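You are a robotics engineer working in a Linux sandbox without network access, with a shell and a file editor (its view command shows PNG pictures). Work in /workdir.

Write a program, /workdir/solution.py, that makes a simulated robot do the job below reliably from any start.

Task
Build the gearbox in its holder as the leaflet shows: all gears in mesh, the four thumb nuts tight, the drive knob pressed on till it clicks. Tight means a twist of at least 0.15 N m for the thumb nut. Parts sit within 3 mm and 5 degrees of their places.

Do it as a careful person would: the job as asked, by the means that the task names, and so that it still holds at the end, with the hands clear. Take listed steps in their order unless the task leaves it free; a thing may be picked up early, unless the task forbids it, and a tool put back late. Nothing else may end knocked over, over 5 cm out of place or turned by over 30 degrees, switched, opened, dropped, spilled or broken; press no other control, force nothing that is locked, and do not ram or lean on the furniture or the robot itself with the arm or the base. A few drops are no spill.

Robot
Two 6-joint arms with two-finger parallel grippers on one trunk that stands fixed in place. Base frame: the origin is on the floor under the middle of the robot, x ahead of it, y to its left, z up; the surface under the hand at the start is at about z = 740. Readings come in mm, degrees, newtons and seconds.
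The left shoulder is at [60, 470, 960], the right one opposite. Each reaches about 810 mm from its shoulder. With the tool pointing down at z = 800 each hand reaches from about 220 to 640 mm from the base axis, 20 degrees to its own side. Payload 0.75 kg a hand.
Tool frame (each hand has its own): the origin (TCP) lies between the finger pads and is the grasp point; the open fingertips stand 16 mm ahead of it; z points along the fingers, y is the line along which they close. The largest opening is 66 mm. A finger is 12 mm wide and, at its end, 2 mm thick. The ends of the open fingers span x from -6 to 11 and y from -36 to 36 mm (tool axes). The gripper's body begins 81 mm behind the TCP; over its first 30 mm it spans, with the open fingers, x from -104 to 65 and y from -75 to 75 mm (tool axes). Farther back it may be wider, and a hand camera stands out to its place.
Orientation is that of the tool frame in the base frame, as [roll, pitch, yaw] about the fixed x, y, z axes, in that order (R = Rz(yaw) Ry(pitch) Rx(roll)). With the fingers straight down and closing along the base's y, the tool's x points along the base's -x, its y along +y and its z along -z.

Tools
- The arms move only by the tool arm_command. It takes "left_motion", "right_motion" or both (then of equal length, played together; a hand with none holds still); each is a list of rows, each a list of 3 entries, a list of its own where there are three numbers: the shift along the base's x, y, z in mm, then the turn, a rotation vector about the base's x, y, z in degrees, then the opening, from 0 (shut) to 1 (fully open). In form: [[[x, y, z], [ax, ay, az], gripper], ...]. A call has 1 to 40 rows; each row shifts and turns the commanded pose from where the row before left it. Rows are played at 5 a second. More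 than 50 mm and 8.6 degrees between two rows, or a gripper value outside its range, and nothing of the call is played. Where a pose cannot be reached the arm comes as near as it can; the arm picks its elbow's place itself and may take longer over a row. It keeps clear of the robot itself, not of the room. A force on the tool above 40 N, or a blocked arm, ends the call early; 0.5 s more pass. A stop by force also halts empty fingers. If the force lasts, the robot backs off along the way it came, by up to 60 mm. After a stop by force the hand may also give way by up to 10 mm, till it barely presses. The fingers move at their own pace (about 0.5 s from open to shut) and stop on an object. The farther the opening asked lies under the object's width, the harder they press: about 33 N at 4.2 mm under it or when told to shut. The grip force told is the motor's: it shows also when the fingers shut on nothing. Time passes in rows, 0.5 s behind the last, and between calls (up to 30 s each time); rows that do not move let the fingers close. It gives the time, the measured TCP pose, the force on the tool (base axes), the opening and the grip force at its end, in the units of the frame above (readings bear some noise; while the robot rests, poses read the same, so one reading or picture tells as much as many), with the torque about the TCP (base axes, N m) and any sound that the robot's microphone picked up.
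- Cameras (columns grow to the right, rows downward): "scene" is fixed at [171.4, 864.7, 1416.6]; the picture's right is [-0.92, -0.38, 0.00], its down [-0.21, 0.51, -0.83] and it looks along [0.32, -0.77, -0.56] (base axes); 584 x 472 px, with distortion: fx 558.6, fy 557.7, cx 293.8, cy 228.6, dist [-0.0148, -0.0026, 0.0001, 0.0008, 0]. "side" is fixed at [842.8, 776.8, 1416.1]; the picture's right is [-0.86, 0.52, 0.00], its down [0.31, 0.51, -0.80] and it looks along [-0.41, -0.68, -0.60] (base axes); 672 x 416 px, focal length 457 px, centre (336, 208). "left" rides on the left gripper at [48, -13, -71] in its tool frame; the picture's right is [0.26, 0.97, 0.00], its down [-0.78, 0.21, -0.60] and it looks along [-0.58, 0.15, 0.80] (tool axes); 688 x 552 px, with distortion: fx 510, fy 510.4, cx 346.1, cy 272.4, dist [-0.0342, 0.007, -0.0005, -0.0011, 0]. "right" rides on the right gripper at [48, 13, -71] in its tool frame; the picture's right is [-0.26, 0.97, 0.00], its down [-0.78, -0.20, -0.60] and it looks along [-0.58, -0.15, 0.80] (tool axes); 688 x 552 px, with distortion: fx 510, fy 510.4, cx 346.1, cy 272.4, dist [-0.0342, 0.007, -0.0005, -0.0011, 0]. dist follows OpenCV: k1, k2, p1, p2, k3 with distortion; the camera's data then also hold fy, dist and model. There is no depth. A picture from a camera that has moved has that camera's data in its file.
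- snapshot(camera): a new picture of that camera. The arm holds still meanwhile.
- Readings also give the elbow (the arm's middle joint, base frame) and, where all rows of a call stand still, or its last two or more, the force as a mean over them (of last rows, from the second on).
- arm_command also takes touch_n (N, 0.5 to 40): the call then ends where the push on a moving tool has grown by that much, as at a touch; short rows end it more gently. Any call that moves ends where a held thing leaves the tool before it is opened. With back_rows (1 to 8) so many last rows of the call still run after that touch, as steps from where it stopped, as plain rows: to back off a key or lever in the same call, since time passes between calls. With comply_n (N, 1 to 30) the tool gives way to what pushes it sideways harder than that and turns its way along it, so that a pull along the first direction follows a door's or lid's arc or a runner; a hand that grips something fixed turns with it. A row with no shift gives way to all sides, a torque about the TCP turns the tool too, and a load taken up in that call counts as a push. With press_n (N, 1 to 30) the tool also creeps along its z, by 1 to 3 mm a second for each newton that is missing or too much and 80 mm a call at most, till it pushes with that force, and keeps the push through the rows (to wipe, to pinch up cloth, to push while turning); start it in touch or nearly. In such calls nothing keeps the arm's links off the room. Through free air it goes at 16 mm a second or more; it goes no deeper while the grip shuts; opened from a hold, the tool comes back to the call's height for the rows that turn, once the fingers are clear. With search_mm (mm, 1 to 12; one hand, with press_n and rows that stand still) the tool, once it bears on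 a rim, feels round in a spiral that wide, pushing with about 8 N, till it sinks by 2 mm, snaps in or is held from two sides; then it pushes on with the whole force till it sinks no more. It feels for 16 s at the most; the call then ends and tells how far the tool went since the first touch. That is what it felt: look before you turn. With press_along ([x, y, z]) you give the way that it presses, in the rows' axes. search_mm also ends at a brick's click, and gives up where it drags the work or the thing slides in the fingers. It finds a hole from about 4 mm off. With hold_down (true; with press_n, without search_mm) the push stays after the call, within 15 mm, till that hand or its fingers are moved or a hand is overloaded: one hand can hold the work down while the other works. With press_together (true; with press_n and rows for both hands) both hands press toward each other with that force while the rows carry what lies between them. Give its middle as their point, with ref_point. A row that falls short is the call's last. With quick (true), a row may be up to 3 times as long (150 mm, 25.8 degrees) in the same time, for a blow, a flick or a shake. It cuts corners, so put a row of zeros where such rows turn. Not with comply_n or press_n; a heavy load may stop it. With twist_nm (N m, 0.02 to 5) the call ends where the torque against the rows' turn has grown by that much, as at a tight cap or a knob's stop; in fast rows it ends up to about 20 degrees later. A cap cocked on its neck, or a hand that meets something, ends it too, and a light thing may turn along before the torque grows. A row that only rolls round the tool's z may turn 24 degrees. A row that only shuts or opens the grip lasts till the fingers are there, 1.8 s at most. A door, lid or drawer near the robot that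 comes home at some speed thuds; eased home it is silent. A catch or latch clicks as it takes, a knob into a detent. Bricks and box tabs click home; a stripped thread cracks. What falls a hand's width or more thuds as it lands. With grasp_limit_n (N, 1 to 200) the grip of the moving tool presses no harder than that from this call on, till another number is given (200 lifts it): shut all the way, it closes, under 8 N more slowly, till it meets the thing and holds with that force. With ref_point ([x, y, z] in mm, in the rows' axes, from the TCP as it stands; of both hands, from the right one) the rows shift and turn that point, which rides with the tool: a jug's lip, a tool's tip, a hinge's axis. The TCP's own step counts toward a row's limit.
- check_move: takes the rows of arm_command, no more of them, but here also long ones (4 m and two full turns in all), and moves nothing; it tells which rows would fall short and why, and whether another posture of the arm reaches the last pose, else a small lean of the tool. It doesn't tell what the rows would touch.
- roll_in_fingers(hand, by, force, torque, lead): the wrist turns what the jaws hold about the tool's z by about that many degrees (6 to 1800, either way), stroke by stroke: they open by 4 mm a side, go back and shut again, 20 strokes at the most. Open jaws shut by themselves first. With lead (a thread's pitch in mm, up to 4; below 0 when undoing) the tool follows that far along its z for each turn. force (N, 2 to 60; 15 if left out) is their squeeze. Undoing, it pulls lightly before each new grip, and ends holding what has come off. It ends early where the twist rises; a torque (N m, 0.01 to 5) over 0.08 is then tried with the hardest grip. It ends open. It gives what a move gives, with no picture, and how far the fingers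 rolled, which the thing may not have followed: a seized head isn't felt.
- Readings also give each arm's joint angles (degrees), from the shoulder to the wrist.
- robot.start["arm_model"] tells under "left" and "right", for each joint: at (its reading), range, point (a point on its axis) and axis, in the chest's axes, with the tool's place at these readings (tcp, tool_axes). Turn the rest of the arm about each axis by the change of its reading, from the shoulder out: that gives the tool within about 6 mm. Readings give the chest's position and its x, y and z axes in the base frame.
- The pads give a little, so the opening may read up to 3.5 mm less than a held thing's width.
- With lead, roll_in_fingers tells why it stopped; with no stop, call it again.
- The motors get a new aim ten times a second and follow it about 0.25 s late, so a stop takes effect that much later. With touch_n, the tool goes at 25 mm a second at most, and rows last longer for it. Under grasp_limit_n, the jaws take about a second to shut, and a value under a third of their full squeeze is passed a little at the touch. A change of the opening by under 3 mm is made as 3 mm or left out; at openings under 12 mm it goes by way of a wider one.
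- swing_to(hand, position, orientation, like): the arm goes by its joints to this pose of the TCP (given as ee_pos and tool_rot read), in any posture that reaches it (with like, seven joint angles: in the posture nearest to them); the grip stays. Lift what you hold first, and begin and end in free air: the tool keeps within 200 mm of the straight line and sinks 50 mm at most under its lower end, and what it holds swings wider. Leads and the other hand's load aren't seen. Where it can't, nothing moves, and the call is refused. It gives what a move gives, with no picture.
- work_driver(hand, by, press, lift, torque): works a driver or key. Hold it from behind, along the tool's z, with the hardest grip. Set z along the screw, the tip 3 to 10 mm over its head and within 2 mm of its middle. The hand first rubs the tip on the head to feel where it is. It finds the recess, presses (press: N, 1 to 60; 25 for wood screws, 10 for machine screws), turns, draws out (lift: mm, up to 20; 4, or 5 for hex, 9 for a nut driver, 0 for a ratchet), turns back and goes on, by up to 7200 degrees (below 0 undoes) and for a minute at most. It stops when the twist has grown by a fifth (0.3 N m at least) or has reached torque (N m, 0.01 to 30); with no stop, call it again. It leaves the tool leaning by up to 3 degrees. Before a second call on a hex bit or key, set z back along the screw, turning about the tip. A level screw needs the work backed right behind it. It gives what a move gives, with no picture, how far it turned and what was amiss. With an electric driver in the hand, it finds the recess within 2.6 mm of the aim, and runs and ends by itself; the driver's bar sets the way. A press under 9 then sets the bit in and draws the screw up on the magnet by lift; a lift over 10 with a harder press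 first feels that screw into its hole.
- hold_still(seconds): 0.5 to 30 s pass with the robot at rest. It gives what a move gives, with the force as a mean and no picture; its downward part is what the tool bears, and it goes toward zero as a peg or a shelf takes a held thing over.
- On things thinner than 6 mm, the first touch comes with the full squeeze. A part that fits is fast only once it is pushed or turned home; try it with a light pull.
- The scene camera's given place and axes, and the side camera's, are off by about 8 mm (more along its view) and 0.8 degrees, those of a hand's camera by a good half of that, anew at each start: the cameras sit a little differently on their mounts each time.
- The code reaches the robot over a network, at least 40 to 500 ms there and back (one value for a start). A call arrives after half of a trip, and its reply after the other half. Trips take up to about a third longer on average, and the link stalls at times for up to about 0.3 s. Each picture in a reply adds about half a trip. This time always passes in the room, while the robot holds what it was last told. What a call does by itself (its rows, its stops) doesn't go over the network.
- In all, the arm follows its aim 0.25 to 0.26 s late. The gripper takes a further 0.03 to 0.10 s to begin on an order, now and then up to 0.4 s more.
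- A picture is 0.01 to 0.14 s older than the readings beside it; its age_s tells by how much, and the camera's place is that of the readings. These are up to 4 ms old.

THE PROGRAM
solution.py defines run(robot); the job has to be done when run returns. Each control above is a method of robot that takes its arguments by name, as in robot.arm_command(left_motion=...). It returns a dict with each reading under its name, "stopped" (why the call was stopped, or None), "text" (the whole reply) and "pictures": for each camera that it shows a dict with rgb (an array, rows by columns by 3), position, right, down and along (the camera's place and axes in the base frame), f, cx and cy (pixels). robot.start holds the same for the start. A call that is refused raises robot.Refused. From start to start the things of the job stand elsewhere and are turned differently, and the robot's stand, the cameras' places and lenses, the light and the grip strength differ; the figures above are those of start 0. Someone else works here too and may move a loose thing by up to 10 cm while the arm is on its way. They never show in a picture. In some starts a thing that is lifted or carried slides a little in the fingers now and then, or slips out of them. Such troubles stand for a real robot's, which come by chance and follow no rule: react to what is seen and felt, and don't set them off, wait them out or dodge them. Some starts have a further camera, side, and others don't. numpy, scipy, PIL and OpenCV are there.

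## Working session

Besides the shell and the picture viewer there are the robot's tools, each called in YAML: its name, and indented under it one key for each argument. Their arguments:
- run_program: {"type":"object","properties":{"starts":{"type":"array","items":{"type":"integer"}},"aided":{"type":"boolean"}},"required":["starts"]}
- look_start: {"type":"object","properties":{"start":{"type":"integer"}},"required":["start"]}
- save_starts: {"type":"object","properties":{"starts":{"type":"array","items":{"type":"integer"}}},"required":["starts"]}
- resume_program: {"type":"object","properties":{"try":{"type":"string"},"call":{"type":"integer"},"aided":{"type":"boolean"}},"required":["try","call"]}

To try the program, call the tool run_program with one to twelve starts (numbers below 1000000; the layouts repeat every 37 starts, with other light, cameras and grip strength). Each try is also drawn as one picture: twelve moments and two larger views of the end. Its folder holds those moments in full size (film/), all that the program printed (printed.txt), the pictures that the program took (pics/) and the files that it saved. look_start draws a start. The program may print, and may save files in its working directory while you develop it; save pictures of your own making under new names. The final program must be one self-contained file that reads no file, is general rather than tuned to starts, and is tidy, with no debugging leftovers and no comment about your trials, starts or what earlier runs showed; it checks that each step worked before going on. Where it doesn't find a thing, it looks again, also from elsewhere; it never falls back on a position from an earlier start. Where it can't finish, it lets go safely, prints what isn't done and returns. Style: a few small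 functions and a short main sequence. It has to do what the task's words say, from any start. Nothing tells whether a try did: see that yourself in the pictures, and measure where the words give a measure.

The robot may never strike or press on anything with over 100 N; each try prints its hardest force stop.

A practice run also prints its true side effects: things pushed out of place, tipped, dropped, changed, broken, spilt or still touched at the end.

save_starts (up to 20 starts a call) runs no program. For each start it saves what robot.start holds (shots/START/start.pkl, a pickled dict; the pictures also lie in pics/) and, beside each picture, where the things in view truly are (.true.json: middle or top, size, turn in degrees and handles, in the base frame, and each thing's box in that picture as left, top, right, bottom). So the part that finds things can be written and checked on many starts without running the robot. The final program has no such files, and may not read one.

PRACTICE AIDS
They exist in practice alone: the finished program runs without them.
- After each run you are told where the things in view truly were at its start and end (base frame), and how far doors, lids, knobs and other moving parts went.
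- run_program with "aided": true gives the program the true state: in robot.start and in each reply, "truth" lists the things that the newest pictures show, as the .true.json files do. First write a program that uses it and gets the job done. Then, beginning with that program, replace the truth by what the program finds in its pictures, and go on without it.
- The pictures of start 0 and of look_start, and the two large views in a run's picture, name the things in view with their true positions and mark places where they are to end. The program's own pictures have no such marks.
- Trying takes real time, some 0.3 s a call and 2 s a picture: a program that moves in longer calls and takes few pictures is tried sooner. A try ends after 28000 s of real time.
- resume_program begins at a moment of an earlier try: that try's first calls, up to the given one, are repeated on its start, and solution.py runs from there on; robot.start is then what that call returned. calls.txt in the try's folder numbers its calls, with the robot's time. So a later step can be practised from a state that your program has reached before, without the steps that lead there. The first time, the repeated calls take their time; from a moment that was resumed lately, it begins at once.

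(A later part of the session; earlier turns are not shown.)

```bash
cd /workdir; grep -n -E '^(== |  grip|  merit|  found|\(.out)' runs/029_start73/log.txt | cut -c1-420; cd dev; cat cell.py
```

```text
86:('out', [357, 342]) ('mid', [476, 304]) ('rin', [503, 467]) ('rin', [606, 319]) ('pla', [643, -51]) ('pla', [395, -94]) ('pla', [318, 87]) ('pla', [511, -377]) ('pla', [335, 178]) ('pla', [644, 32]) ('sun', [451, 162]) ('cov', [630, -203]) ('bal', [496, -264]) ('thu', [441, -35]) ('thu', [474, -185]) ('thu', [555, -109]) ('thu', [431, -221]) ('dri', [411, -296])
87:== survey: call 91 t 148 cpu 34 real 332
91:  merit -9.3
92:  grip left lean 20 swing -33 [356.65 342.04 740.37] tilt 0
122:== output carrier 1: call 119 t 220 cpu 43 real 421
126:  merit -11.6
127:  grip left lean 30 swing -16 [605.98 318.96 739.7 ] tilt 0
133:== setback 1: call 127 t 240 cpu 48 real 443
138:  found ring gear 0.00 [762.91 514.12 739.8 ] tilt 0
159:  found ring gear 0.00 [240.99 381.11 740.05] tilt 0
160:  found ring gear 0.00 [656.14 275.73 740.97] tilt 0
161:  found ring gear 0.00 [207.15 224.33 740.21] tilt 0
181:  found ring gear 0.00 [ 236.89 -384.05  740.02] tilt 0
182:  found ring gear 0.00 [ 235.51 -554.79  740.02] tilt 0
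183:  found ring gear 0.00 [176.72 -45.65 739.92] tilt 0
203:  found ring gear 0.91 [632.97 259.79 739.78] tilt 0
204:  found ring gear 0.00 [242.39 412.97 739.92] tilt 0
205:  found ring gear 0.00 [824.74 318.19 740.1 ] tilt 0
206:  found ring gear 0.00 [223.35 243.56 739.91] tilt 0
207:  found ring gear 0.00 [194.14 114.37 739.99] tilt 0
208:  found ring gear 0.00 [178.9  358.53 740.09] tilt 0
212:  merit -11.1
213:  grip left lean 30 swing -9 [632.5  259.59 739.62] tilt 0
254:== ring gear 1: call 231 t 406 cpu 75 real 672
258:  merit -10.5
259:  grip left lean 20 swing 28 [317.31  87.94 739.87] tilt 0
286:== planet gear 1: call 255 t 447 cpu 82 real 747
290:  merit -11.0
291:  grip left lean 20 swing -36 [334.9  177.66 740.05] tilt 0
319:== planet gear 2: call 280 t 492 cpu 91 real 824
323:  merit -11.3
324:  grip left lean 30 swing -12 [394.28 -92.24 739.64] tilt 0
357:== planet gear 3: call 309 t 540 cpu 99 real 919
361:  merit -6.6
362:  grip left lean 20 swing 50 [475.91 304.05 739.95] tilt 0
401:== middle carrier 1: call 341 t 596 cpu 105 real 1001
405:  merit -13.3
406:  grip left lean 15 swing -27 [502.49 466.78 739.86] tilt 0
444:== ring gear 2: call 376 t 658 cpu 116 real 1123
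449:  merit -11.0
450:  grip right lean 40 swing -4 [642.21 -50.48 739.25] tilt 0
464:  found planet gear 0.80 [322.04  -2.61 739.87] tilt 0
469:  merit -11.6
470:  grip left lean 30 swing 30 [321.61  -1.59 740.03] tilt 0
500:== planet gear 4: call 423 t 760 cpu 137 real 1314
505:  merit -3.4
506:  grip right lean 0 swing 4 [ 510.53 -376.54  739.42] tilt 0
521:  found planet gear 0.84 [322.79   1.09 740.04] tilt 0
526:  merit -10.8
527:  grip left lean 20 swing 1 [322.24   1.47 740.04] tilt 0
583:== planet gear 5: call 492 t 890 cpu 154 real 1594
586:== end 1 setbacks; planet gear 5
from arm import *
from parts import *

ERROR_SPREAD = np.array([1.5, 1, 1, 4, 3, 3, 4, 4, 4, 0.3, 0.3, 0.3, 8, 5, 3, 0.35, 0.35])
STANDING, FALLEN, CASING = (10, 10, 1.0, 0.2, 0.2, 10), (1.5, 1.5, 1.5, 4, 4, 10), (1, 1, 0.5, 0.1, 0.1, 0.4)
CORE_IN_VIEW, CORE_AT_REST, CORE_STIRRED = (1.5, 1.5, 0.1, 0.1, 0.1, 5), (0.4, 0.4, 0.4, 0.1, 0.1, 0.1), (0.4, 0.4, 0.4, 0.1, 0.1, 1.5)
WOOD = (24, 42, 0.35, 0.75, 0.3, 9)
SWEEP = ((15, 260, -30), (12, 440, -10), (-8, 440, -10), (-15, 260, -30), (-28, 440, -10),
         (-42, 270, -30), (-48, 440, -12), (-66, 400, -22), (-68, 270, -30))
HOLDER_VIEWS = ((0, 0, 0, 280), (-15, 0, 0, 260), (0, -30, 0, 240), (15, 0, -30, 220), (30, -30, 0, 230),
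                (32, 0, 0, 200), (30, 30, 0, 230), (15, 0, 30, 220), (0, 30, 0, 240), (0, 0, 60, 320), (0, 0, -60, 320))
PLATFORM = (185 - 1e5, 0, 1e5, 833)


class Unfinished(Exception):
    pass


class View(Picture):
    """A hand camera's picture, with the posture in which it was taken."""

    def __init__(self, arm):
        super().__init__(arm.look())
        self.arm, self.q = arm, arm.q
        self.fingers, self.hsv = (fingers_shape(arm.width), inv(arm.mount)), None
        hidden = np.zeros(self.rgb.shape[:2], np.uint8)
        for side in (-1, 1):
            corners = finger_corners(arm.width, side)
            corners[12:] = (corners[8:12] + corners[12:]) / 2
            cv2.fillConvexPoly(hidden, cv2.convexHull(self.project(apply(inv(arm.mount), corners)).astype(np.int32)), 1)
        self.clear = cv2.dilate(hidden, np.ones((9, 9))) == 0

    @property
    def camera(self):
        return self.arm.pose_at(self.q) @ self.arm.mount

    def on_level(self, uv, z):
        """Where the rays through these pixels meet the level z."""
        C = self.camera
        rays = self.rays(uv) @ C[:3, :3].T
        return C[:3, 3] + rays * (z - C[2, 3]) / np.minimum(rays[:, 2:], -0.05)

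    def mask(self, colour):
        """The pixels of this colour, leaving out the hand's own fingers."""
        if self.hsv is None:
            self.hsv = cv2.cvtColor(self.smooth / 255, cv2.COLOR_RGB2HSV)
            self.hsv[..., 0] = (self.hsv[..., 0] + 30) % 360 - 30
            wood = cv2.inRange(self.hsv, (24, 0.35, 0.15), (42, 0.68, 1)) > 0
            self.hsv[..., 2] /= np.percentile(self.hsv[wood, 2], 60) if wood.any() else 0.6
        return (cv2.inRange(self.hsv, colour[0::2], colour[1::2]) > 0) & self.clear

    def shows(self, colour, T, radius):
        """How much of a circle round this pose has the colour."""
        ring = Shape()
        ring.circle(radius, 0)
        uv = self.project(apply(inv(self.camera) @ T, ring.points)).astype(int).clip(0, self.size - 1)
        return self.mask(colour)[uv[:, 1], uv[:, 0]].mean()

    def match(self, shape, guesses, reach, spread, others=()):
        """Best fit near these poses (base frame): the pose, the share of edge matched, and the share in view."""
        C = inv(self.camera)
        others = [self.fingers] + [(other, C @ T) for other, T in others]
        starts = self.search(shape, [C @ T for T in guesses], reach, others)[:3]
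        fits = [self.fit(shape, T, spread, others, (5, 3, 2, 2), prior=C @ self.settle(inv(C) @ T, guesses[0])) for _, T in starts]
        if not fits:
            return guesses[0], 0.0, 0.0
        T, share, _ = max(fits, key=lambda fit: fit[1])
        eye = inv(T)[:3, 3]
        return inv(C) @ T, share, len(self.outline(shape, T, others)[0]) / (~shape.hides(shape.samples(eye)[0], eye)).sum()

    def match_fallen(self, part, guesses, reach, level, others=()):
        """As match, for a part that lies at this level in an attitude near one of the guesses."""
        def ground(T):
            T = frame(T[:3, 3], (turn(z=top_of(T)) @ turn(y=tilt_of(guesses[0]) - tilt_of(T)) @ turn(z=-top_of(T)) @ T)[:3, :3])
            sight = T[:3, 3] - self.camera[:3, 3]
            return shift(*sight * (level - part.lowest(T)) / sight[2]) @ T

        C, finds = inv(self.camera), [(guesses[0], 0.0, 0.0)]
        for _, T in self.search(part.shape, [C @ ground(T) for T in guesses], reach, [self.fingers])[:4]:
            T = inv(C) @ T
            for _ in range(3):
                T, share, seen = self.match(part.shape, [ground(T)], 2, FALLEN, others)
            finds.append((ground(T), share, seen))
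        return max(finds, key=lambda find: find[1])

    def settle(self, T, like):
        """T moved along its line of sight to the height of the other pose, and tilted as that is."""
        eye = self.camera[:3, 3]
        place = eye + (T[:3, 3] - eye) * (like[2, 3] - eye[2]) / (T[2, 3] - eye[2])
        return frame(place, (like @ turn(z=yaw_of(inv(like) @ T)))[:3, :3])

    def onto_axis(self, T, seat):
        """T moved along its line of sight to where that passes the upright through the seat."""
        sight = self.camera[:3, 3] - T[:3, 3]
        return shift(*sight * ((seat - T)[:2, 3] @ sight[:2]) / (sight[:2] @ sight[:2])) @ T

    def spots(self, part, foot, holder, known):
        """Middle of each patch on the table that has the part's colour and size, away from the known places."""
        height = 10 if part is SUN else 0.7 * part.posts[0, 3]
        mask = cv2.morphologyEx(self.mask(part.colour).astype(np.uint8), cv2.MORPH_CLOSE, np.ones((3, 3)))
        if part is NUT:  # as dark as the holder's base
            base = apply(inv(self.camera) @ holder, loft((-15, -67, 67, -77, 77), (-10, -67, 67, -77, 77)))
            cv2.fillConvexPoly(mask, cv2.convexHull(self.project(base).astype(np.int32)), 0)
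        for pixels in blobs(cv2.morphologyEx(mask, cv2.MORPH_OPEN, np.ones((2, 2)))):
            (x, y), radius = cv2.minEnclosingCircle(self.on_level(pixels, foot + height)[:, :2].astype(np.float32))
            if not 0.6 * part.radius < radius < 1.25 * part.radius + 12 or not within_reach(x, y) or \
                    any(np.hypot(x - T[0, 3], y - T[1, 3]) < part.radius for T in known):
                continue
            on_base = foot == TABLE and part.radius < 15 and (np.abs(apply(inv(holder), (x, y, 0))[:2]) < (65, 75)).all()
            if on_base or self.shows(WOOD, shift(x, y, TABLE), part.radius + (10 if foot == TABLE else 33)) > 0.3:
                yield np.array([x, y, foot + height]), BASE if on_base else foot

    def make_out(self, part, middle, level, tilts):
        """Merit and pose of the part at a spot: it stands at this level, or lies there at one of the tilts."""
        guesses = [shift(*middle[:2], level) @ turn(z=a) for a in part.yaws(max(part.period / 18, 5))]
        T, share, seen = self.match(part.shape, guesses, 8 + part.radius / 3, STANDING)
        finds = [(share * (seen > 0.7 and abs(T[2, 3] - level) < 5), share * seen, upright(T))]
        for tilt in tilts if finds[0][0] < 0.87 else ():
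            guesses = [shift(*middle) @ turn(z=a) @ turn(y=tilt) @ turn(z=b) @ shift(z=-part.waist)
                       for a in range(0, 360 if tilt < 180 else 1, 15) for b in part.yaws(15)]
            T, share, seen = self.match_fallen(part, guesses, 30, level)
            if seen > 0.7 and self.shows(part.colour, T @ shift(z=part.waist - 1), 0.4 * part.girth) > 0.5:
                finds.append((share - 0.03, share * seen + (-0.12 if part is NUT else 0.1), T))
        self.finds = finds  # dev
        share, merit, T = max(finds, key=lambda find: find[0])
        return merit * (share > 0.5), T


def within_reach(x, y):
    return x > 150 and np.hypot(x - 60, abs(y) - 470) < 800


def blobs(mask, least=30):
    count, labels, stats, _ = cv2.connectedComponentsWithStats(mask.astype(np.uint8))
    return [np.argwhere(labels == k)[:, ::-1] for k in range(1, count) if stats[k, cv2.CC_STAT_AREA] >= least]


class Thing:
    """A part as last seen: on the table, or built in."""

    def __init__(self, part, pose):
        self.part, self.shape, self.pose, self.built = part, part.shape, pose, False

    @property
    def has_fallen(self):
        return tilt_of(self.pose) > 20


class Cell:
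    """The two arms and what is known of the table."""

    def __init__(self, robot):
        self.arms = [Arm(robot, 'left'), Arm(robot, 'right')]
        self.holder, self.sightings, self.things, self.stand, self.busy = None, [], [], None, None
        self.casing, self.core, self.load, self.unseen, self.surveyed = plate_shape(), None, None, 0, False

    def park(self, arm):
        arm.move(shift(z=max(0, 960 - arm.pose[2, 3])) @ arm.pose, shift(*arm.shoulder[:2], 1010) @ shift(270) @ leaning(0, 0))
        arm.anchored = False

    def use(self, arm):
        """Get the other arm out of this one's way."""
        for other in self.arms:
            if other is not arm and other.name == self.busy:
                self.park(other)
        self.busy = arm.name

    def sweep(self, arm, swing=0):
        """Pictures of this arm's half of the table."""
        views = []
        self.use(arm)
        arm.move(shift(z=max(0, 960 - arm.pose[2, 3])) @ arm.pose, settle=False)
        for bearing, reach, lean in SWEEP:
            arm.move(shift(*arm.shoulder[:2], 1010) @ turn(z=arm.side * bearing + swing) @ shift(reach) @ leaning(0, lean), opening=66)
            views.append(View(arm))
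        return views

    def spot_holder(self, views):
        """The holder's pose as the best of these pictures shows it, or None."""
        best, pose = 170, None
        for view in views:
            red, blue = view.smooth[..., 0], view.smooth[..., 2]
            white = ((blue > 0.7 * red) & (blue > 1.6 * np.median(blue))).astype(np.uint8)
            for pixels in blobs(cv2.morphologyEx(white, cv2.MORPH_OPEN, np.ones((13, 13))), 2000):
                (x, y), size, yaw = cv2.minAreaRect(view.on_level(pixels[::7], PLATE)[:, :2].astype(np.float32))
                if 75 < min(size) and max(size) < 135:
                    guesses = [inv(view.camera) @ shift(x, y, PLATE + z) @ turn(z=yaw + a + b)
                               for z in (-20, 0, 20) for a in (0, 90) for b in (-5, 0, 5)]
                    T, share = self.fit_holder(view, guesses, 30)[:2]
                    merit = share ** 2 * len(view.outline(HOLDER, T, [view.fingers])[0])
                    if merit > best:
                        best, pose = merit, upright(view.camera @ T)
        return pose

    def fit_holder(self, view, guesses, reach):
        fits = [view.fit(HOLDER, T, (20, 20, 20, 5, 5, 5), [view.fingers], (10, 8, 6, 4, 3, 2, 2))
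                for _, T in view.search(HOLDER, guesses, reach, [view.fingers])[:3]]
        return max(fits, key=lambda fit: fit[1], default=(np.eye(4), 0.0, None))

    def view_pose(self, arm, point, lean, swing, roll, distance, floor):
        """Tool pose from which the camera looks at the point, as near as the arm gets."""
        R = leaning(arm.bearing(point) + swing, lean) @ turn(z=roll)
        T = shift(*(point - apply(R @ arm.mount, (0, 0, distance)))) @ R
        T[2, 3] = max(T[2, 3], floor)
        for _ in range(60):
            if solve_joints(inv(arm.foot) @ T)[1] > 585:
                T[:2, 3] -= 0.01 * (T[:2, 3] - arm.shoulder[:2])
        return T

    def calibrate(self, arm):
        """Look at the holder from many sides, and learn the arm's errors from what is seen."""
        seen = 0
        self.use(arm)
        for lean, swing, roll, distance in HOLDER_VIEWS:
            arm.move(self.view_pose(arm, apply(self.holder, (0, 0, 35)), lean, swing, roll, distance, PLATE + 145))
            view = View(arm)
            guesses = [inv(view.camera) @ self.holder @ shift(z=z) @ turn(z=a)
                       for z in ((-20, -10, 0, 10, 20) if seen < 4 else (0,)) for a in ((-6, -3, 0, 3, 6) if seen < 4 else (0,))]
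            T, share, info = self.fit_holder(view, guesses, 110 if seen < 4 else 30)
            if share > 0.62:
                seen += 1
                self.add_sighting(view, T, info)
                self.adjust()
        return seen >= 7

    def add_sighting(self, view, T, info):
        spread = np.linalg.inv(info) + np.diag(np.square([0.15, 0.15, 0.15, 0.04, 0.04, 0.04]))
        self.sightings.append((view.arm, view.q, T, np.linalg.cholesky(np.linalg.inv(spread)).T))

    def adjust(self):
        """The arms' errors and the holder's place that agree best with all sightings."""
        def misses(x):
            self.holder = shift(x[0], x[1], PLATE) @ turn(z=x[2])
            for arm, errors in zip(self.arms, x[3:].reshape(2, -1)):
                arm.set_errors(errors)
            return np.array([W @ twist(inv(arm.pose_at(q) @ arm.mount @ T) @ self.holder) for arm, q, T, W in self.sightings])

        x = np.concatenate([self.holder[:2, 3], [yaw_of(self.holder)]] + [arm.errors for arm in self.arms])
        hold = np.diag(np.r_[0, 0, 0, np.tile(1 / ERROR_SPREAD ** 2, 2)])
        for _ in range(2):
            miss = misses(x)
            J = np.stack([(misses(x + 1e-3 * e) - miss) / 1e-3 for e in np.eye(len(x))], 2)
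            weight = np.ones(len(miss))
            for _ in range(8):
                step = -np.linalg.solve(np.einsum('n,nij,nik->jk', weight, J, J) + hold,
                                        np.einsum('n,nij,ni->j', weight, J, miss) + hold @ x)
                weight = 1 / (1 + ((miss + J @ step) ** 2).sum(1) / 25)
            x = x + step
        return misses(x)

    def missing(self, part):
        return part.count - sum(thing.part is part for thing in self.things)

    def loose(self, part):
        return [thing for thing in self.things if thing.part is part and not thing.built and not thing.has_fallen]

    def note(self, views, least=0.7):
        """Add the parts that these pictures show well and that are not known yet; gives the doubtful finds."""
        doubtful = []
        for part in filter(self.missing, PARTS):
            known = [thing.pose for thing in self.things]
            found = [view.make_out(part, *spot, part.tilts * self.surveyed)
                     for view in views for foot in part.feet for spot in view.spots(part, foot, self.holder, known)]
            for merit, T in sorted(found, key=lambda find: -find[0]):
                say('  found', part.name, '%.2f' % merit, T[:3, 3], 'tilt %.0f' % tilt_of(T)) if self.surveyed else 0  # dev
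                if 0 < merit < least:
                    doubtful.append((part, T))
                elif merit > 0 and self.missing(part) and self.is_free(T[:2, 3], part.radius / 2):
                    self.things.append(Thing(part, T))
                    if part is BEARING and T[2, 3] > TABLE + 8:
                        self.stand = T[:2, 3]
        return doubtful

    def find(self, views):
        """Note what these pictures show, with a closer look at doubtful finds; gives whether all parts are known."""
        for part, T in self.note(views):
            if self.missing(part) and self.is_free(T[:2, 3], part.radius / 2):
                say('  closer', part.name, T[:3, 3])  # dev
                self.note([self.watch(self.arm_near(T), T[:3, 3], 220)], 0.66)
        return not any(map(self.missing, PARTS))

    def arm_near(self, T):
        return min(self.arms, key=lambda arm: np.linalg.norm(arm.shoulder - T[:3, 3]))

    def is_free(self, place, radius):
        return np.abs(apply(inv(self.holder), (*place, PLATE))[:2]).max() > 50 + radius and \
            all(np.linalg.norm(place - thing.pose[:2, 3]) > radius + 0.8 * thing.part.radius for thing in self.things)

    def is_over_gearbox(self, T):
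        return np.abs((inv(self.holder) @ T)[:2, 3]).max() < 60

    def posts(self, but=None, at=None):
        """All that stands up from the table, as upright cylinders; for work at the gearbox, not its wide bodies."""
        posts = [(*apply(self.holder, (x, y, 0))[:2], 3, PLATE + STUD_TOP) for x, y in STUDS]
        posts += [(*apply(self.holder, (x, y, 0))[:2], 29, PLATE) for x in (-30, 30) for y in (-30, 30)] + [PLATFORM]
        bearing, inside = but is not None and but.part is BEARING, at is not None and self.is_over_gearbox(at)
        if self.stand is not None and not bearing:
            posts += [(*self.stand, 35, TABLE + 6), (*self.stand, 7, TABLE + 23)]
        for thing in self.things:
            if thing is not but:
                posts += [post for post in thing.part.posts_at(thing.pose)
                          if not (thing.built and inside) or post[2] < 12 or post[3] > PLATE + 80 and not bearing]
        return np.array(posts)

    def posts_to_come(self):
        """The finished gearbox, as upright cylinders."""
        posts = [(0, 0, 44, 76), (0, 0, 16, 86), (0, 0, 4, SHAFT_TOP)] + [(x, y, 11, 92) for x, y in STUDS]
        return np.array([(*apply(self.holder, (x, y, 0))[:2], radius, PLATE + top) for x, y, radius, top in posts])

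    def on_core(self, T):
        """This pose, shifted to the axis or the pin of the loose core that is nearest."""
        places = apply(self.core.pose, [(x, y, 0) for x, y in ((0, 0), *PINS)])[:, :2]
        return frame((*places[np.linalg.norm(places - T[:2, 3], axis=1).argmin()], T[2, 3]), T[:3, :3])

    def around(self, thing, T):
        """Shapes and poses of what may hide part of a thing at this pose."""
        near = [(other.part.shape, other.pose) for other in self.things
                if other is not thing and np.linalg.norm(other.pose[:2, 3] - T[:2, 3]) < 100]
        return near + [(HOLDER, self.holder)]

    def register(self, view, spread=CORE_IN_VIEW):
        """The small shift at which this picture shows the gearbox; its loose core's pose is brought up to date within spread."""
        C = inv(view.camera)
        others = [view.fingers] + ([(self.load.part.shape, C @ self.load.pose)] if self.load else [])
        T, share, _ = view.fit(self.casing, C @ self.holder, CASING, others, (8, 6, 4, 3, 2, 2), about=shift(z=50))
        error = inv(C) @ T @ inv(self.holder) if share > 0.58 else np.eye(4)
        self.unseen = self.unseen + 1 if share < 0.35 else 0
        if self.unseen > 3:
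            raise Unfinished('the gearbox no longer sits in its holder')
        say('  casing', twist(shift(z=-50) @ inv(self.holder) @ inv(C) @ T @ shift(z=50)), 'share %.2f' % share, len(view.outline(self.casing, T, others)[0]))  # dev
        LOG[-1].setdefault('fits', []).append((self.casing, T))  # dev
        if self.core:
            C = C @ error
            others += [(self.casing, C @ self.holder)] + [(t.shape, C @ t.pose) for t in self.things if t.built and t.part is BEARING]
            T, share, _ = view.fit(self.core.shape, C @ self.core.pose, spread, others, (10, 8, 6, 4, 3, 2, 2))
            say('  core', twist(inv(self.core.pose) @ inv(C) @ T), twist(inv(self.holder) @ inv(C) @ T), 'share %.2f' % share, len(view.outline(self.core.shape, T, others)[0]))  # dev
            LOG[-1]['fits'].append((self.core.shape, T))  # dev
            if share > 0.55 and np.hypot(*(inv(C) @ T - self.holder)[:2, 3]) < 2.5:
                self.core.pose = shift(*(inv(C) @ T)[:2, 3], self.core.pose[2, 3]) @ turn(z=yaw_of(inv(C) @ T))
        return error

    def watch(self, arm, point, distance=190, swing=0):
        """A picture of the point from above, with the hand clear of everything."""
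        self.use(arm)
        lean = np.clip((np.linalg.norm(point[:2] - arm.shoulder[:2]) - 640) / 4, 0, 25) - np.clip((330 - point[0]) / 3, 0, 30)
        T, posts = self.view_pose(arm, point, lean, swing, 0, distance, TABLE + 70), self.posts()
        while room_for(arm, T, hand_skin(66), posts) < 18:
            T = self.view_pose(arm, point, lean, swing, 0, distance, T[2, 3] + 10)
        self.travel(arm, T, opening=66)
        return View(arm)

    def travel(self, arm, T, hang=20, **options):
        """Go straight to the pose if the way is clear, else up, over and down; hang is how far the load reaches down."""
        high = PLATE + 112 + hang
        A = arm.pose
        hand, posts = hand_skin(arm.opening, options.get('opening', arm.opening)), self.posts()
        if self.load is None and all(room_for(arm, U, hand, posts) > 10 for U in arm.path(A, T, 12)):
            return arm.move(T, speed=25, **options)
        if A[2, 3] < high - 3:
            arm.move(shift(z=high - A[2, 3]) @ A, speed=25, settle=False)
        return arm.move(*[shift(z=high - T[2, 3]) @ T][:int(T[2, 3] < high - 3)], T, **options)
```

```bash
cd /workdir/dev; cat arm.py; ls ../runs/029_start73 ../runs/029_start73/film
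```

```text
from vis import *

JOINT_AXES = (2, 1, 1, 0, 1, 0)
JOINT_LIMITS = np.array([[-170, -100, 5, -100, 9, -165], [170, 69.2, 172, 100, 120, 165]])
END_STOPS = np.array([175, 69.5, 178, 175, 122, 175])
MASSES = ((1, (12, 0, 205), 0.79), (2, (105, 0, 0), 0.32), (3, (51, 0, 0), 0.41), (4, (47, 0, 0), 0.12), (5, (0, 0, 0), 0.7))
# Degrees by which each joint's aim has to lead it: always, per N m of load, in moving, and per N m in moving.
LEADS = np.array([[0, 0, 0.17, 0], [0, -0.19, 0.5, 0.085], [0, -0.13, 0.22, 0.055],
                  [0, -0.8, 0.1, 0.2], [0, -0.75, 0.1, 0.2], [0, 0, 0.14, 0]])
LEAD_SPREAD = np.array([[0.03, 0, 0.06, 0], [0.15, 0.03, 0.15, 0.025], [0.1, 0.03, 0.1, 0.02],
                        [0.05, 0.4, 0.05, 0.1], [0.05, 0.25, 0.05, 0.1], [0.03, 0, 0.05, 0]])
LEAST_STEP = np.array([0.05, 0.1, 0.15, 0.2, 0.12, 0.2])
BREAKAWAY = np.array([0.25, 0.3, 0.5, 0.7, 0.7, 0.7])
RELUCTANCE = np.array([0.02, 0.02, 3, 0.1, 0.05, 0.002])


class Setback(Exception):
    """Something went amiss that another try may mend."""


def links(q):
    """Frames of the six joints and of the tool, from the shoulder."""
    frames, T = [], np.eye(4)
    for axis, angle, (x, z) in zip(JOINT_AXES, np.radians(q - (0, 0, 90, 0, 0, 0)),
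                                   ((0, 0), (0, 0), (59.55, 300), (200, 0), (100, 0), (105, 0))):
        step, i, j = shift(x, 0, z), (axis + 1) % 3, (axis + 2) % 3
        step[i, i] = step[j, j] = np.cos(angle)
        step[j, i], step[i, j] = np.sin(angle), -np.sin(angle)
        T = T @ step
        frames.append(T)
    return frames + [T @ np.array([[0, 0, 1, 95.0], [0, 1, 0, 0], [-1, 0, 0, 0], [0, 0, 0, 1]])]


def jacobian(q, point=(0, 0, 0)):
    """Shift (mm) of a point of the tool and its turn (degrees), in base axes, for each degree of each joint."""
    frames = links(q)
    axes = np.array([T[:3, a] for T, a in zip(frames, JOINT_AXES)])
    arms = apply(frames[-1], point) - [T[:3, 3] for T in frames[:6]]
    return np.c_[np.radians(np.cross(axes, arms)), axes].T


def gravity(q):
    """Torque (N m) that the arm's weight puts on each joint."""
    frames = links(q)
    pulls = [(k, apply(frames[k], centre), 9.81e-3 * mass) for k, centre, mass in MASSES]
    return np.array([sum(weight * ((p[0] - T[0, 3]) * T[1, axis] - (p[1] - T[1, 3]) * T[0, axis]) for k, p, weight in pulls if k >= j)
                     for j, (T, axis) in enumerate(zip(frames, JOINT_AXES))])


def solve_joints(T):
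    """Joint angles for a tool pose given from the shoulder, and how far the wrist is stretched (mm)."""
    wrist = T[:3, 3] - 200 * T[:3, 2]
    upper, far = np.hypot(59.55, 300), np.linalg.norm(wrist)
    span = np.clip(far, 10, 603)
    at_shoulder = np.arccos((upper ** 2 + span ** 2 - 300 ** 2) / (2 * upper * span))
    at_elbow = np.arccos((span ** 2 - upper ** 2 - 300 ** 2) / (2 * upper * 300))
    kink = np.arctan2(59.55, 300)
    waist, shoulder = np.arctan2(wrist[1], wrist[0]), np.arccos(wrist[2] / far) - at_shoulder - kink
    c, s = np.cos(waist), np.sin(waist)
    cp, sp = np.sin(shoulder + at_elbow + kink), -np.cos(shoulder + at_elbow + kink)
    R = np.array([[c * cp, s * cp, -sp], [-s, c, 0], [c * sp, s * sp, cp]]) @ T[:3, :3]
    return np.degrees([waist, shoulder, at_elbow + kink, np.arctan2(R[1, 2], -R[2, 2]),
                       np.arccos(np.clip(R[0, 2], -1, 1)), np.arctan2(R[0, 1], -R[0, 0])]), far


def gap(A, B):
    """Shift and turn, in base axes, that take pose A to pose B."""
    return np.r_[B[:3, 3] - A[:3, 3], twist(frame(rot=B[:3, :3] @ A[:3, :3].T))[3:]]


def nudge(J, miss):
    """Steps of the shoulder, and of as few other joints as will do, that take up a miss."""
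    ways = []
    for used in product((0, 1), (1,), *4 * [(0, 1)]):
        A = J * used
        step = np.linalg.solve(A.T @ A + 0.01 * np.eye(6), A.T @ miss)
        if np.delete(np.abs(step) >= LEAST_STEP * used, 1).all():
            ways.append((np.sum((miss - A @ step) ** 2) + 0.5 * np.sum((A * LEAST_STEP) ** 2) + 0.01 * step @ step, step))
    return min(ways, key=lambda way: way[0])[1]


def leaning(heading, lean):
    """Tool orientation with the fingers down, tipped by lean toward the heading; they close level."""
    return turn(z=heading) @ turn(y=180 - lean)


def heading_of(T):
    return yaw_of(T @ turn(y=-180))


def told_pose(position, orientation):
    return frame(position, Rotation.from_euler('xyz', orientation, degrees=True).as_matrix())


def camera_pose(data):
    U, _, V = np.linalg.svd(np.array([data['right'], data['down'], data['along']]).T)
    return frame(data['position'], U @ V)


class Arm:
    """One arm. Poses are true ones: the arm's build errors, its sag and its friction are made up for here."""

    def __init__(self, robot, name):
        self.robot, self.name = robot, name
        start = robot.start
        self.shoulder = np.add(start['chest position'], start['arm_model'][name]['point'][1])
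        self.side = 1 if name == 'left' else -1
        self.signs = np.array([-self.side, 1, 1, -self.side, 1, -self.side])
        self.given_mount = untwist(np.array([48.1, -12.8, -70.8, -31.14, -23.97, 72.44]) if name == 'left' else
                                   np.array([48.1, 12.8, -70.8, -25.67, -33.36, 100.79]))
        self.leads, self.doubts = LEADS.copy(), np.array([np.diag(spread ** 2) for spread in LEAD_SPREAD])
        self.set_errors(np.zeros(17))
        self.opening, self.anchored, self.heard = 66.0, False, []
        self.read(start)
        self.command = self.motor_pose(self.at_ease())

    def set_errors(self, errors):
        """Errors of the six joint zeros, of the camera's mount (six) and of the arm's foot (five)."""
        self.errors, self.zeros = errors, errors[:6]
        self.mount = self.given_mount @ untwist(errors[6:12])
        self.foot = shift(*self.shoulder) @ untwist(np.r_[errors[12:], 0])

    def motor_pose(self, q):
        return shift(*self.shoulder) @ links(q)[-1]

    def pose_at(self, q):
        return self.foot @ links(q + self.zeros)[-1]

    @property
    def pose(self):
        return self.pose_at(self.q)

    def joints_for(self, T):
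        return solve_joints(inv(self.foot) @ T)[0] - self.zeros

    def strain(self, T):
        """How hard this pose is on the arm: 0 well within its limits, endless beyond them."""
        q, far = solve_joints(inv(self.foot) @ T)
        q = q - self.zeros
        if far > 602 or (q < JOINT_LIMITS[0]).any() or (q > JOINT_LIMITS[1]).any():
            return np.inf
        return max(far - 570, 0) / 15 + max(far - 590, 0) / 2 + max(q[1] - 66, 0) + max(24 - q[4], 0) / 6

    def bearing(self, point):
        return np.degrees(np.arctan2(point[1] - self.shoulder[1], point[0] - self.shoulder[0]))

    def swing(self, T):
        """How far the tool's heading is turned from the way in which the arm points."""
        return wrap(heading_of(T) - self.bearing(T[:3, 3]))

    def match_joints(self, q, T, weight):
        """Joint angles near these that give the pose, which is the finer reading."""
        J, W = jacobian(q), np.square([1, 1, 1, weight, weight, weight])
        return q + np.linalg.solve(J.T @ (J * W[:, None]) + np.eye(6), J.T @ (W * gap(self.motor_pose(q), T)))

    def read(self, reply):
        told = told_pose(reply[self.name + '_ee_pos'], reply[self.name + '_tool_rot'])
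        self.angles = reply[self.name + '_joint angles']
        self.q = self.match_joints(np.array(self.angles)[[0, 1, 3, 4, 5, 6]] * self.signs, told, 1)
        self.width, self.push = reply[self.name + '_width'], reply[self.name + '_contact_force'][2]
        self.moment = np.array(reply[self.name + '_moment'])
        self.heard += [reply['heard']] if reply.get('heard') else []
        self.reply = reply

    def look(self):
        data = self.robot.snapshot(camera=self.name)['pictures'][self.name]
        told = frame(self.motor_pose(self.q)[:3, 3], (camera_pose(data) @ inv(self.given_mount))[:3, :3])
        self.q = self.match_joints(self.q, told, 10)
        return data

    def terms(self, q, way, push=0):
        load = gravity(q) + (push * np.degrees(jacobian(q)[2]) / 1000 if push else 0)
        return np.c_[np.ones(6), load, way, way * np.abs(load)]

    def aim_for(self, q, way, push=0):
        """Aims that bring the joints to q, each moving its way (0: at rest), while the tool bears down with push."""
        return q + (self.leads * self.terms(q, way, push)).sum(1)

    def at_ease(self):
        return self.aim_for(self.q, np.zeros(6))

    def learn(self, way):
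        """Take note of the leads at which the joints that went these ways have come to rest."""
        for j, x in enumerate(self.terms(self.q, way)):
            if way[j]:
                P = self.doubts[j] + np.diag((0.15 * LEAD_SPREAD[j]) ** 2)
                gain = P @ x / (x @ P @ x + 0.18 ** 2)
                self.leads[j] += gain * np.clip(self.aim[j] - self.q[j] - x @ self.leads[j], -0.6, 0.6)
                self.doubts[j] = P - np.outer(gain, x @ P)

    def anchor(self):
        """Swing to where the tool is anyway, so that rows start from a known command."""
        if not self.anchored:
            T = self.motor_pose(self.at_ease())
            position, orientation = T[:3, 3].round(1), Rotation.from_matrix(T[:3, :3]).as_euler('xyz', degrees=True).round(1)
            try:
                self.read(self.robot.swing_to(hand=self.name, position=position.tolist(), orientation=orientation.tolist(), like=self.angles))
                self.command, self.anchored = told_pose(position, orientation), not self.reply['stopped']
            except self.robot.Refused:
                pass

    def rows_to(self, T, longest):
        """Rows that take the command to this pose; they are rounded as the robot rounds them."""
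        step, rows = gap(self.command, T), []
        for left in range(int(max(np.linalg.norm(step[:3]) / 49, np.linalg.norm(step[3:]) / 8.5) / longest) + 1, 0, -1):
            step = gap(self.command, T) / left
            move, spin = step[:3].round(1), step[3:].round(2)
            self.command = frame(self.command[:3, 3] + move, (turn(*spin) @ self.command)[:3, :3])
            rows.append([move.tolist(), spin.tolist(), min(self.opening / 66, 1.0)])
        return rows

    def play(self, aims, opening=None, after=0, **options):
        """Send joint aims as rows of the arm's command; the opening changes after so many of them."""
        rows = []
        for k, aim in enumerate(aims):
            if opening is not None and k == after:
                self.opening = float(opening)
            rows += self.rows_to(self.motor_pose(aim), 3 if options.get('quick') else 1)
        self.aim = aims[-1]
        for k in range(0, len(rows), 40):
            self.read(self.robot.arm_command(**{self.name + '_motion': rows[k:k + 40]}, **options))
            if self.reply['stopped']:
                self.command, self.anchored = self.motor_pose(self.q), False
                raise Setback(f'the {self.name} arm {self.reply["stopped"]}')

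    def path(self, A, B, speed):
        """Poses from A to B, swinging about the shoulder, a row apart and easing in and out."""
        ends = []
        for T in (A, B):
            bearing = self.bearing(T[:3, 3])
            place = apply(turn(z=-bearing), T[:3, 3] - self.shoulder)
            ends.append(np.r_[bearing, place, self.swing(T), twist(turn(y=-180) @ turn(z=-heading_of(T)) @ T)[3:]])
        whole, step = gap(A, B), ends[1] - ends[0]
        n = int(max(np.linalg.norm(whole[:3]) / speed, np.linalg.norm(whole[3:]) / 6, abs(step[4]) / 7)) + 2
        t = np.arange(1, n + 1) / n
        return [shift(*self.shoulder) @ turn(z=v[0]) @ shift(*v[1:4]) @ leaning(v[4], 0) @ turn(*v[5:])
                for v in ends[0] + np.outer(t - 0.4 * np.sin(2 * np.pi * t) / (2 * np.pi), step)]

    def aims_along(self, poses, push=0):
        """Aims that lead through these poses, and how far each joint has then gone since it last turned round."""
        aims, last, run = [], self.q, np.zeros(6)
        for goal in (np.minimum(self.joints_for(T), END_STOPS) for T in poses):
            run, last = np.where((goal - last) * run > 0, run, 0) + goal - last, goal
            aims.append(self.aim_for(goal, np.sign(run) * (np.abs(run) > 0.08), push))
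        return aims, run

    def move(self, *poses, speed=35, settle=True, **options):
        """Go through free air, by way of these poses."""
        self.anchor()
        aims, run = self.aims_along([U for A, B in zip((self.pose,) + poses, poses) for U in self.path(A, B, speed)])
        self.play(aims + settle * aims[-1:], **options)
        if np.abs(self.aim - self.q).max() > (6 if settle else 12):  # it fell short, and the robot has cut the command
            self.anchored = False
            say('   short', self.aim - self.q)  # dev
        elif settle:
            say('   move', self.aim - self.q - (self.leads * self.terms(self.q, np.sign(run))).sum(1), np.sign(run) * (np.abs(run) > 0.8), twist(inv(poses[-1]) @ self.pose)[:3], 'F %.1f' % self.push)  # dev
            self.learn(np.sign(run) * (np.abs(run) > 0.8))

    def grip(self, opening, **options):
        """Move the fingers alone, with the joints at ease."""
        self.play(2 * [self.at_ease()], opening, after=1, **options)

    def line_up(self, T, point, lever, within):
        """Nudge the joints till a swing of the shoulder alone would bring the tool's point down to its place at T.

        The lever (mm) is how far from that point a wrong yaw tells."""
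        q, weights = self.joints_for(T), np.array([1, 1, 1, 0.6, 0.6, np.radians(lever)])
        q[1] += 7 / jacobian(q, point)[2, 1]
        if apply(self.pose, point)[2] - apply(T, point)[2] > 11:
            self.move(self.pose_at(q), speed=5)
        for tries in range(8):
            J = jacobian(self.q + self.zeros, point)
            miss = np.r_[apply(T, point) - apply(self.pose, point), gap(self.pose, T)[3:]]
            left = miss - J[:, 1] * miss[2] / J[2, 1]
            amiss, askew = np.hypot(*left[:2]) + lever * abs(np.radians(left[5])), np.hypot(*left[3:5]) > 0.9 + 0.1 * tries
            say('   line', (turn(z=-self.q[0])[:3, :3] @ left[:3])[:2], left[3:], 'h %.1f' % -miss[2], 'F %.1f' % self.push)  # dev
            if amiss > 25:
                raise Setback(f'the {self.name} arm does not get there')
            step = nudge(J * weights[:, None], miss * weights)
            height = step[1] * -J[2, 1]
            step[1] = 0 if 3.5 < height < 12 else (7 - height) / J[2, 1]
            way = np.sign(step) * (np.abs(step) > LEAST_STEP)
            if amiss < within + 0.08 * tries and not askew or not way.any() or tries == 7:
                return
            aim, kick = self.aim_for(self.q + step * np.abs(way), way), way * np.maximum(BREAKAWAY - np.abs(step), 0)
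            self.play([aim + kick, aim - 0.4 * kick, aim - 0.4 * kick])

    def sink(self, depth, toward=None, push=0):
        """Lower the tool by its shoulder; the other joints rest, or go to the pose given. Gives whether it was free."""
        J = jacobian(self.q + self.zeros)
        step = np.zeros(6) if toward is None else self.joints_for(toward) - self.q
        step[1] += (-depth - J[2] @ step) / J[2, 1]
        way = np.sign(step) * (np.abs(step) > 1.7 * LEAST_STEP)
        way[1] = 1
        n = int(depth / 2.5) + 1
        aims = [self.aim_for(self.q + step * (k + 1) / n, way, push) for k in range(n)]
        self.play(aims + aims[-1:])
        if self.push < 4.5 and not push:
            self.learn(np.eye(6)[1])
        return self.push < 6

    def spiral(self, T, point, radius, rocking):
        """Bear down lightly while the tool's point goes twice round its place at T, rocking by so many degrees."""
        weights = np.array([1, 1, 1, 0.15, 0.15, 0.3])
        J = jacobian(self.q + self.zeros, point) * weights[:, None]
        steps = np.linalg.solve(J.T @ J + np.diag(RELUCTANCE), J.T) * weights
        creep = turn(z=self.q[0])[:2, 0]  # a tool that bears down creeps away from the shoulder
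        centre = np.r_[(apply(T, point) - apply(self.pose, point))[:2] - creep, -1, 0, 0, gap(self.pose, T)[5]]
        aims, last = [], self.q
        for k, r in enumerate([*np.linspace(radius - 0.8, radius, 16), 0]):
            q = self.q + steps @ (centre + (r * np.cos(k * np.pi / 4), r * np.sin(k * np.pi / 4), 0, 0, 0, rocking * np.sin(k * 1.18)))
            way, last = np.tanh((q - last) / 0.05), q
            way[1] = 1
            aims.append(self.aim_for(q, way, push=1.5))
        self.play(aims + aims[-1:])
../runs/029_start73:
calls.txt
film
film.png
log.pkl
log.txt
marks.pkl
pics
printed.txt
solution.py

../runs/029_start73/film:
00_0s.png
01_36s.png
02_64s.png
03_106s.png
04_133s.png
05_230s.png
06_288s.png
07_401s.png
08_500s.png
09_690s.png
10_812s.png
11_925s.png
```

```bash
cd /workdir/dev; cat parts.py
```

```text
from arm import *

TABLE, BASE, PLATE = 740.0, 744.2, 754.2
STUDS = 35.355 * np.array([(1, 1), (-1, 1), (-1, -1), (1, -1)])
STUD_TOP, SHAFT_TOP = 84.2, 99.7
PAD = np.array([3.2, 0, 13])
PINS = 24 * np.array([(1, 0), (-0.5, 0.866), (-0.5, -0.866)])


def plate_shape():
    """The base plate with its studs, from the middle of its top."""
    m = Shape()
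    for s in (-1, 1):
        m.line((50.1 * s, -45, 0), (50.1 * s, 45, 0), 30)
        m.line((-45, 50.1 * s, 0), (45, 50.1 * s, 0), 30)
    for x, y in STUDS:
        m.wall(2.9, 2, STUD_TOP - 4, x, y, 20)
        m.tube(2.9, 0, STUD_TOP - 3, x, y)
        m.circle(1.9, STUD_TOP, x, y, 12)
        m.circle(2.9, 0, x, y, 12)
    m.circle(12.3, 0)
    m.box(50.1, 50.1, -10, 0)
    return m


def holder_shape():
    """The base plate in its holder."""
    m = plate_shape()
    for s in (-1, 1):
        m.line((64.9 * s, -68, -10), (64.9 * s, 68, -10), 20)
        m.line((-58, 74.9 * s, -10), (58, 74.9 * s, -10), 20)
    for x, y in np.sign(STUDS):
        m.circle(3.95, -9.55, 57.07 * x, 67.08 * y, 12)
    m.box(64.9, 74.9, -13, -10)
    return m


def loft(*levels):
    """Corners of a solid from its levels, each a z with the spans along x and y."""
    return np.array([(x, y, z) for z, *span in levels for x in span[:2] for y in span[2:]], float)


def finger_corners(width, side):
    """Corners of one finger in the tool's frame."""
    corners = loft((16.3, -1, 8.4, -0.1, 1.5), (-18, -23.4, 14.7, 3.5, 17.3), (-35, -30, 18, 5.2, 26), (-75, -32, 25, 5.2, 28))
    return (corners + (0, width / 2, 0)) * (1, side, 1)


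def fingers_shape(width):
    m = Shape()
    for side in (-1, 1):
        m.hull(finger_corners(width, side))
    return m


def skin(corners):
    """Points about 5 mm apart on the faces of a solid, given as four corners for each of its levels."""
    rings = corners.reshape(-1, 4, 3)[:, [0, 1, 3, 2]]
    faces = [rings[0]] + [(a[k - 1], a[k], b[k], b[k - 1]) for a, b in zip(rings, rings[1:]) for k in range(4)]
    points = []
    for a, b, c, d in faces:
        for u in np.linspace(0, 1, int(np.linalg.norm(c - d) / 5) + 2):
            points.append(np.linspace(a + u * (b - a), d + u * (c - d), int(np.linalg.norm(d - a) / 5) + 2))
    return np.vstack(points)


FINGER_SKIN = np.vstack([skin(finger_corners(0, 1)), skin(loft((-35, 15, 19, 6, 27), (-46, 15, 30, 6, 28), (-56, 15, 29, 6, 28)))])
RAIL = loft((-70, -20, 16, -76, 76), (-96, -23, 19, -76, 76))
WRIST = loft((-90, -30, 26, -33, 33), (-200, -30, 30, -30, 30))
CAMERA = loft((-63, 38, 47, 2, 24), (-69, 28, 57, 0, 26), (-80, 17, 65, 0, 26), (-93, 17, 55, -4, 22))
BRACKET = loft((-98, -106, -25, -24, 24), (-140, -106, -25, -24, 24))
BODY_SKIN = np.vstack([skin(solid) for solid in (RAIL, WRIST, CAMERA, BRACKET)])


def hand_skin(*openings):
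    """Points on the right hand, with its fingers at each of these openings; the left hand is its mirror image."""
    return np.vstack([BODY_SKIN] + [(FINGER_SKIN + (0, w / 2, 0)) * (1, side, 1) for w in openings for side in (-1, 1)])


def clearance(points, posts):
    """How near the points come to upright cylinders (x, y, radius, top)."""
    posts = posts[(posts[:, :2] + posts[:, 2:3] + 20 > points[:, :2].min(0)).all(1) &
                  (posts[:, :2] - posts[:, 2:3] - 20 < points[:, :2].max(0)).all(1)]
    points = points[points[:, 2] < posts[:, 3].max(initial=0) + 20]
    side = np.hypot(points[:, :1] - posts[:, 0], points[:, 1:2] - posts[:, 1]) - posts[:, 2]
    return np.maximum(side, points[:, 2:] - posts[:, 3]).min(initial=20)


def room_for(arm, T, hand, posts):
    return clearance(apply(T, hand * (1, -arm.side, 1)), posts)


def carrier_shape(disc, planets=0):
    """A carrier's disc and pins, with so many planets on them."""
    m = Shape()
    m.drum(28.9, disc - 7.1, disc, n=60)
    for x, y in PINS[planets:]:
        m.pin(disc, disc + 19.55, x, y)
    for x, y in PINS[:planets]:
        m.drum(7.47, disc + 12.1, disc + 21.1, x, y, 4.12)
        m.tube(13, disc, disc + 12, x, y)
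    return m


def output_shape():
    m = carrier_shape(26.15)
    m.drum(12, 0, 8.6)
    m.drum(16, 8.6, 19)
    return m


def middle_shape():
    m = carrier_shape(28.8)
    m.gear(12.5)
    m.tube(7, 12.5, 21.7)
    return m


def planet_shape():
    m = Shape()
    m.gear(12.1)
    m.drum(7.47, 12.1, 21.1, bore=4.12)
    m.circle(4.12, 0, n=20)
    return m


def shaft_shape(foot):
    m = Shape()
    m.pin(foot, 52.5)
    return m


def sun_shape():
    m = shaft_shape(22.7)
    m.gear(12.9)
    m.drum(6.9, 12.9, 22.7)
    return m


def housing_shape(height, bore):
    m = Shape()
    m.drum(44, 0, height, n=80)
    m.tubes[0] = (0, 0, 44, bore, 0, height)
    for x, y in STUDS:
        m.drum(6.97, 0, height, x, y, 3.29, 24)
    return m


def ring_shape():
    m = housing_shape(29.5, 38.7)
    m.circle(38.7, 0, n=60)
    for k in range(36):
        for s in (-1, 1):
            m.line(*apply(turn(z=10 * k), [(35, 0.62 * s, 29.5), (38.5, 1.7 * s, 29.5)]), 2)
    return m


def cover_shape():
    m = housing_shape(15.8, 0)
    m.drum(15.95, 15.8, 25.8, bore=11.95, n=40)
    m.circle(5.9, 19.2, n=20)
    return m


def bearing_shape():
    m = Shape()
    m.drum(10.97, 0, 7, bore=4.34)
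    m.circle(9.41, 7)
    m.circle(6.03, 7, n=24)
    return m


def nut_shape():
    m = Shape()
    m.circle(11, 14)
    m.circle(3.31, 14, n=26)
    m.circle(11.3, 4.3)
    m.wall(11.3, 4.3, 14)
    m.tube(11, 4.3, 14, bore=3.31)
    m.drum(6.5, 0, 4.3, n=24)
    m.circle(3.73, 0, n=20)
    return m


def knob_shape():
    m = Shape()
    m.drum(24.05, 7.8, 19.8, n=60)
    m.drum(12, 0, 7.8)
    m.circle(4.05, 0, n=20)
    return m


class Part:
    """One kind of part, upright, from the middle of its foot.

    colour: limits of hue, saturation and brightness (the table's is 1). period: the turn after which it looks
    the same, 0 if round. posts: upright cylinders (x, y, radius, top) that hold it, the first being its body.
    grip: the width between the pads, and the height of the fingertips. tilts: those at which it lies when fallen over.
    lever: the radius at which its turn has to fit. girth and waist: the width and the height of its widest place."""

    def __init__(self, name, count, shape, colour, period, posts, grip, tilts=(), feet=(TABLE,)):
        self.name, self.count, self.shape, self.colour, self.period, self.feet = name, count, shape, colour, period, feet
        self.posts, (self.width, self.tips), self.tilts = np.array(posts, float), grip, tilts
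        self.girth, self.waist = self.posts[self.posts[:, 2].argmax(), 2:] * (2, 1) - (0, 3.5)
        self.radius, self.height = (np.hypot(*self.posts[:, :2].T) + self.posts[:, 2]).max(), self.posts[:, 3].max()
        self.lever = {0: 2, 90: 50}.get(period, 13)

    def yaws(self, step):
        return np.arange(0, self.period or 1, step)

    def copies(self):
        """The turns that leave the part as it is."""
        return [turn(z=a) for a in np.arange(0, 360, self.period or 10)]

    def grips(self, lean):
        """Poses of the tool, from the part, in which it can be gripped at this lean."""
        lowest = 3.3 * np.cos(np.radians(lean)) + 5.2 * np.sin(np.radians(lean))
        tool = shift(z=self.tips + lowest) @ leaning(0, lean) @ shift(*-PAD)
        if self is RING:
            return [turn(z=a) @ shift(39.3) @ turn(z=b) @ tool for a in (-15, -5, 5, 15) for b in (-90, 90)]
        if self in CARRIERS:
            return [shift(*PINS[0]) @ turn(z=a) @ tool for a in range(80, 281, 10)]
        return [turn(z=a) @ tool for a in self.yaws(10)]

    def firm_grips(self, lean):
        """The grips that close along a carrier's radius, so that a push on its gear cannot tip it in the fingers."""
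        return [grip for grip in self.grips(lean) if abs(grip[0, 1]) > 0.97]

    def corner_grips(self, lean):
        """Grips for a small part in a corner: the wide open hand stands to one side of it, and one finger draws it in."""
        aside, tool = (66 - self.width) / 2 - 4.5, shift(z=-self.tips) @ self.grips(lean)[0]
        return [turn(z=a) @ shift(0, side * aside, self.tips + 0.6) @ turn(x=-side * cant) @ tool
                for side in (-1, 1) for cant in (0, 6) for a in np.arange(0, self.period or 10, 2.5)]

    def lowest(self, T):
        return min(apply(T, self.shape.points)[:, 2].min(), T[2, 3])

    def resting(self, T):
        """This pose, raised or lowered so that the part rests on the table."""
        return shift(z=TABLE - self.lowest(T)) @ T

    def posts_at(self, T):
        tops = apply(T, np.c_[self.posts[:, :2], self.posts[:, 3]])
        return np.c_[tops[:, :2], self.posts[:, 2], tops[:, 2]]


HOLDER = holder_shape()
ORANGE = (14, 29, 0.63, 1, 0.5, 9)
OUTPUT = Part('output carrier', 1, output_shape(), ORANGE, 120,
              [(0, 0, 29, 26.2)] + [(x, y, 3.9, 45.7) for x, y in PINS], (7.8, 33), (48, 124, 180))
MIDDLE = Part('middle carrier', 1, middle_shape(), (208, 236, 0.5, 1, 0.3, 9), 120,
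              [(0, 0, 29, 28.8)] + [(x, y, 3.9, 48.4) for x, y in PINS], (7.8, 35.5), (55, 125, 180))
RING = Part('ring gear', 2, ring_shape(), (-30, 330, 0, 0.27, 0.36, 1.3), 90,
            [(0, 0, 44, 29.5)] + [(x, y, 7, 29.5) for x, y in STUDS], (9.4, 19))
PLANET = Part('planet gear', 6, planet_shape(), (41, 60, 0.7, 1, 0.3, 9), 30,
              [(0, 0, 7.5, 21.1), (0, 0, 13.6, 12.1)], (15, 13.6), (90, 120, 180))
SUN = Part('sun gear', 1, sun_shape(), (-15, 13, 0.62, 1, 0.2, 9), 30,
           [(0, 0, 3.9, 52.5), (0, 0, 7, 22.7), (0, 0, 13.6, 13)], (7.8, 30), (104,))
COVER = Part('cover', 1, cover_shape(), (155, 195, 0.45, 1, 0.15, 9), 90,
             [(0, 0, 16, 25.8), (0, 0, 44, 15.8)] + [(x, y, 7, 15.8) for x, y in STUDS], (31.9, 17.3))
BEARING = Part('ball bearing', 1, bearing_shape(), (208, 240, 0.33, 1, 0.3, 9), 0, [(0, 0, 11, 7)], (22, 2), feet=(TABLE + 16, TABLE))
NUT = Part('thumb nut', 4, nut_shape(), (-30, 330, 0, 0.5, 0, 0.5), 0, [(0, 0, 11, 14)], (22, 4.8), (90, 180))
KNOB = Part('drive knob', 1, knob_shape(), ORANGE, 0, [(0, 0, 24.3, 19.8)], (48.3, 9), (90, 180))
PARTS = (OUTPUT, MIDDLE, RING, PLANET, SUN, COVER, BEARING, NUT, KNOB)
GEARS, SMALL, CARRIERS = (MIDDLE, PLANET, SUN), (PLANET, SUN, NUT), (OUTPUT, MIDDLE)
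```

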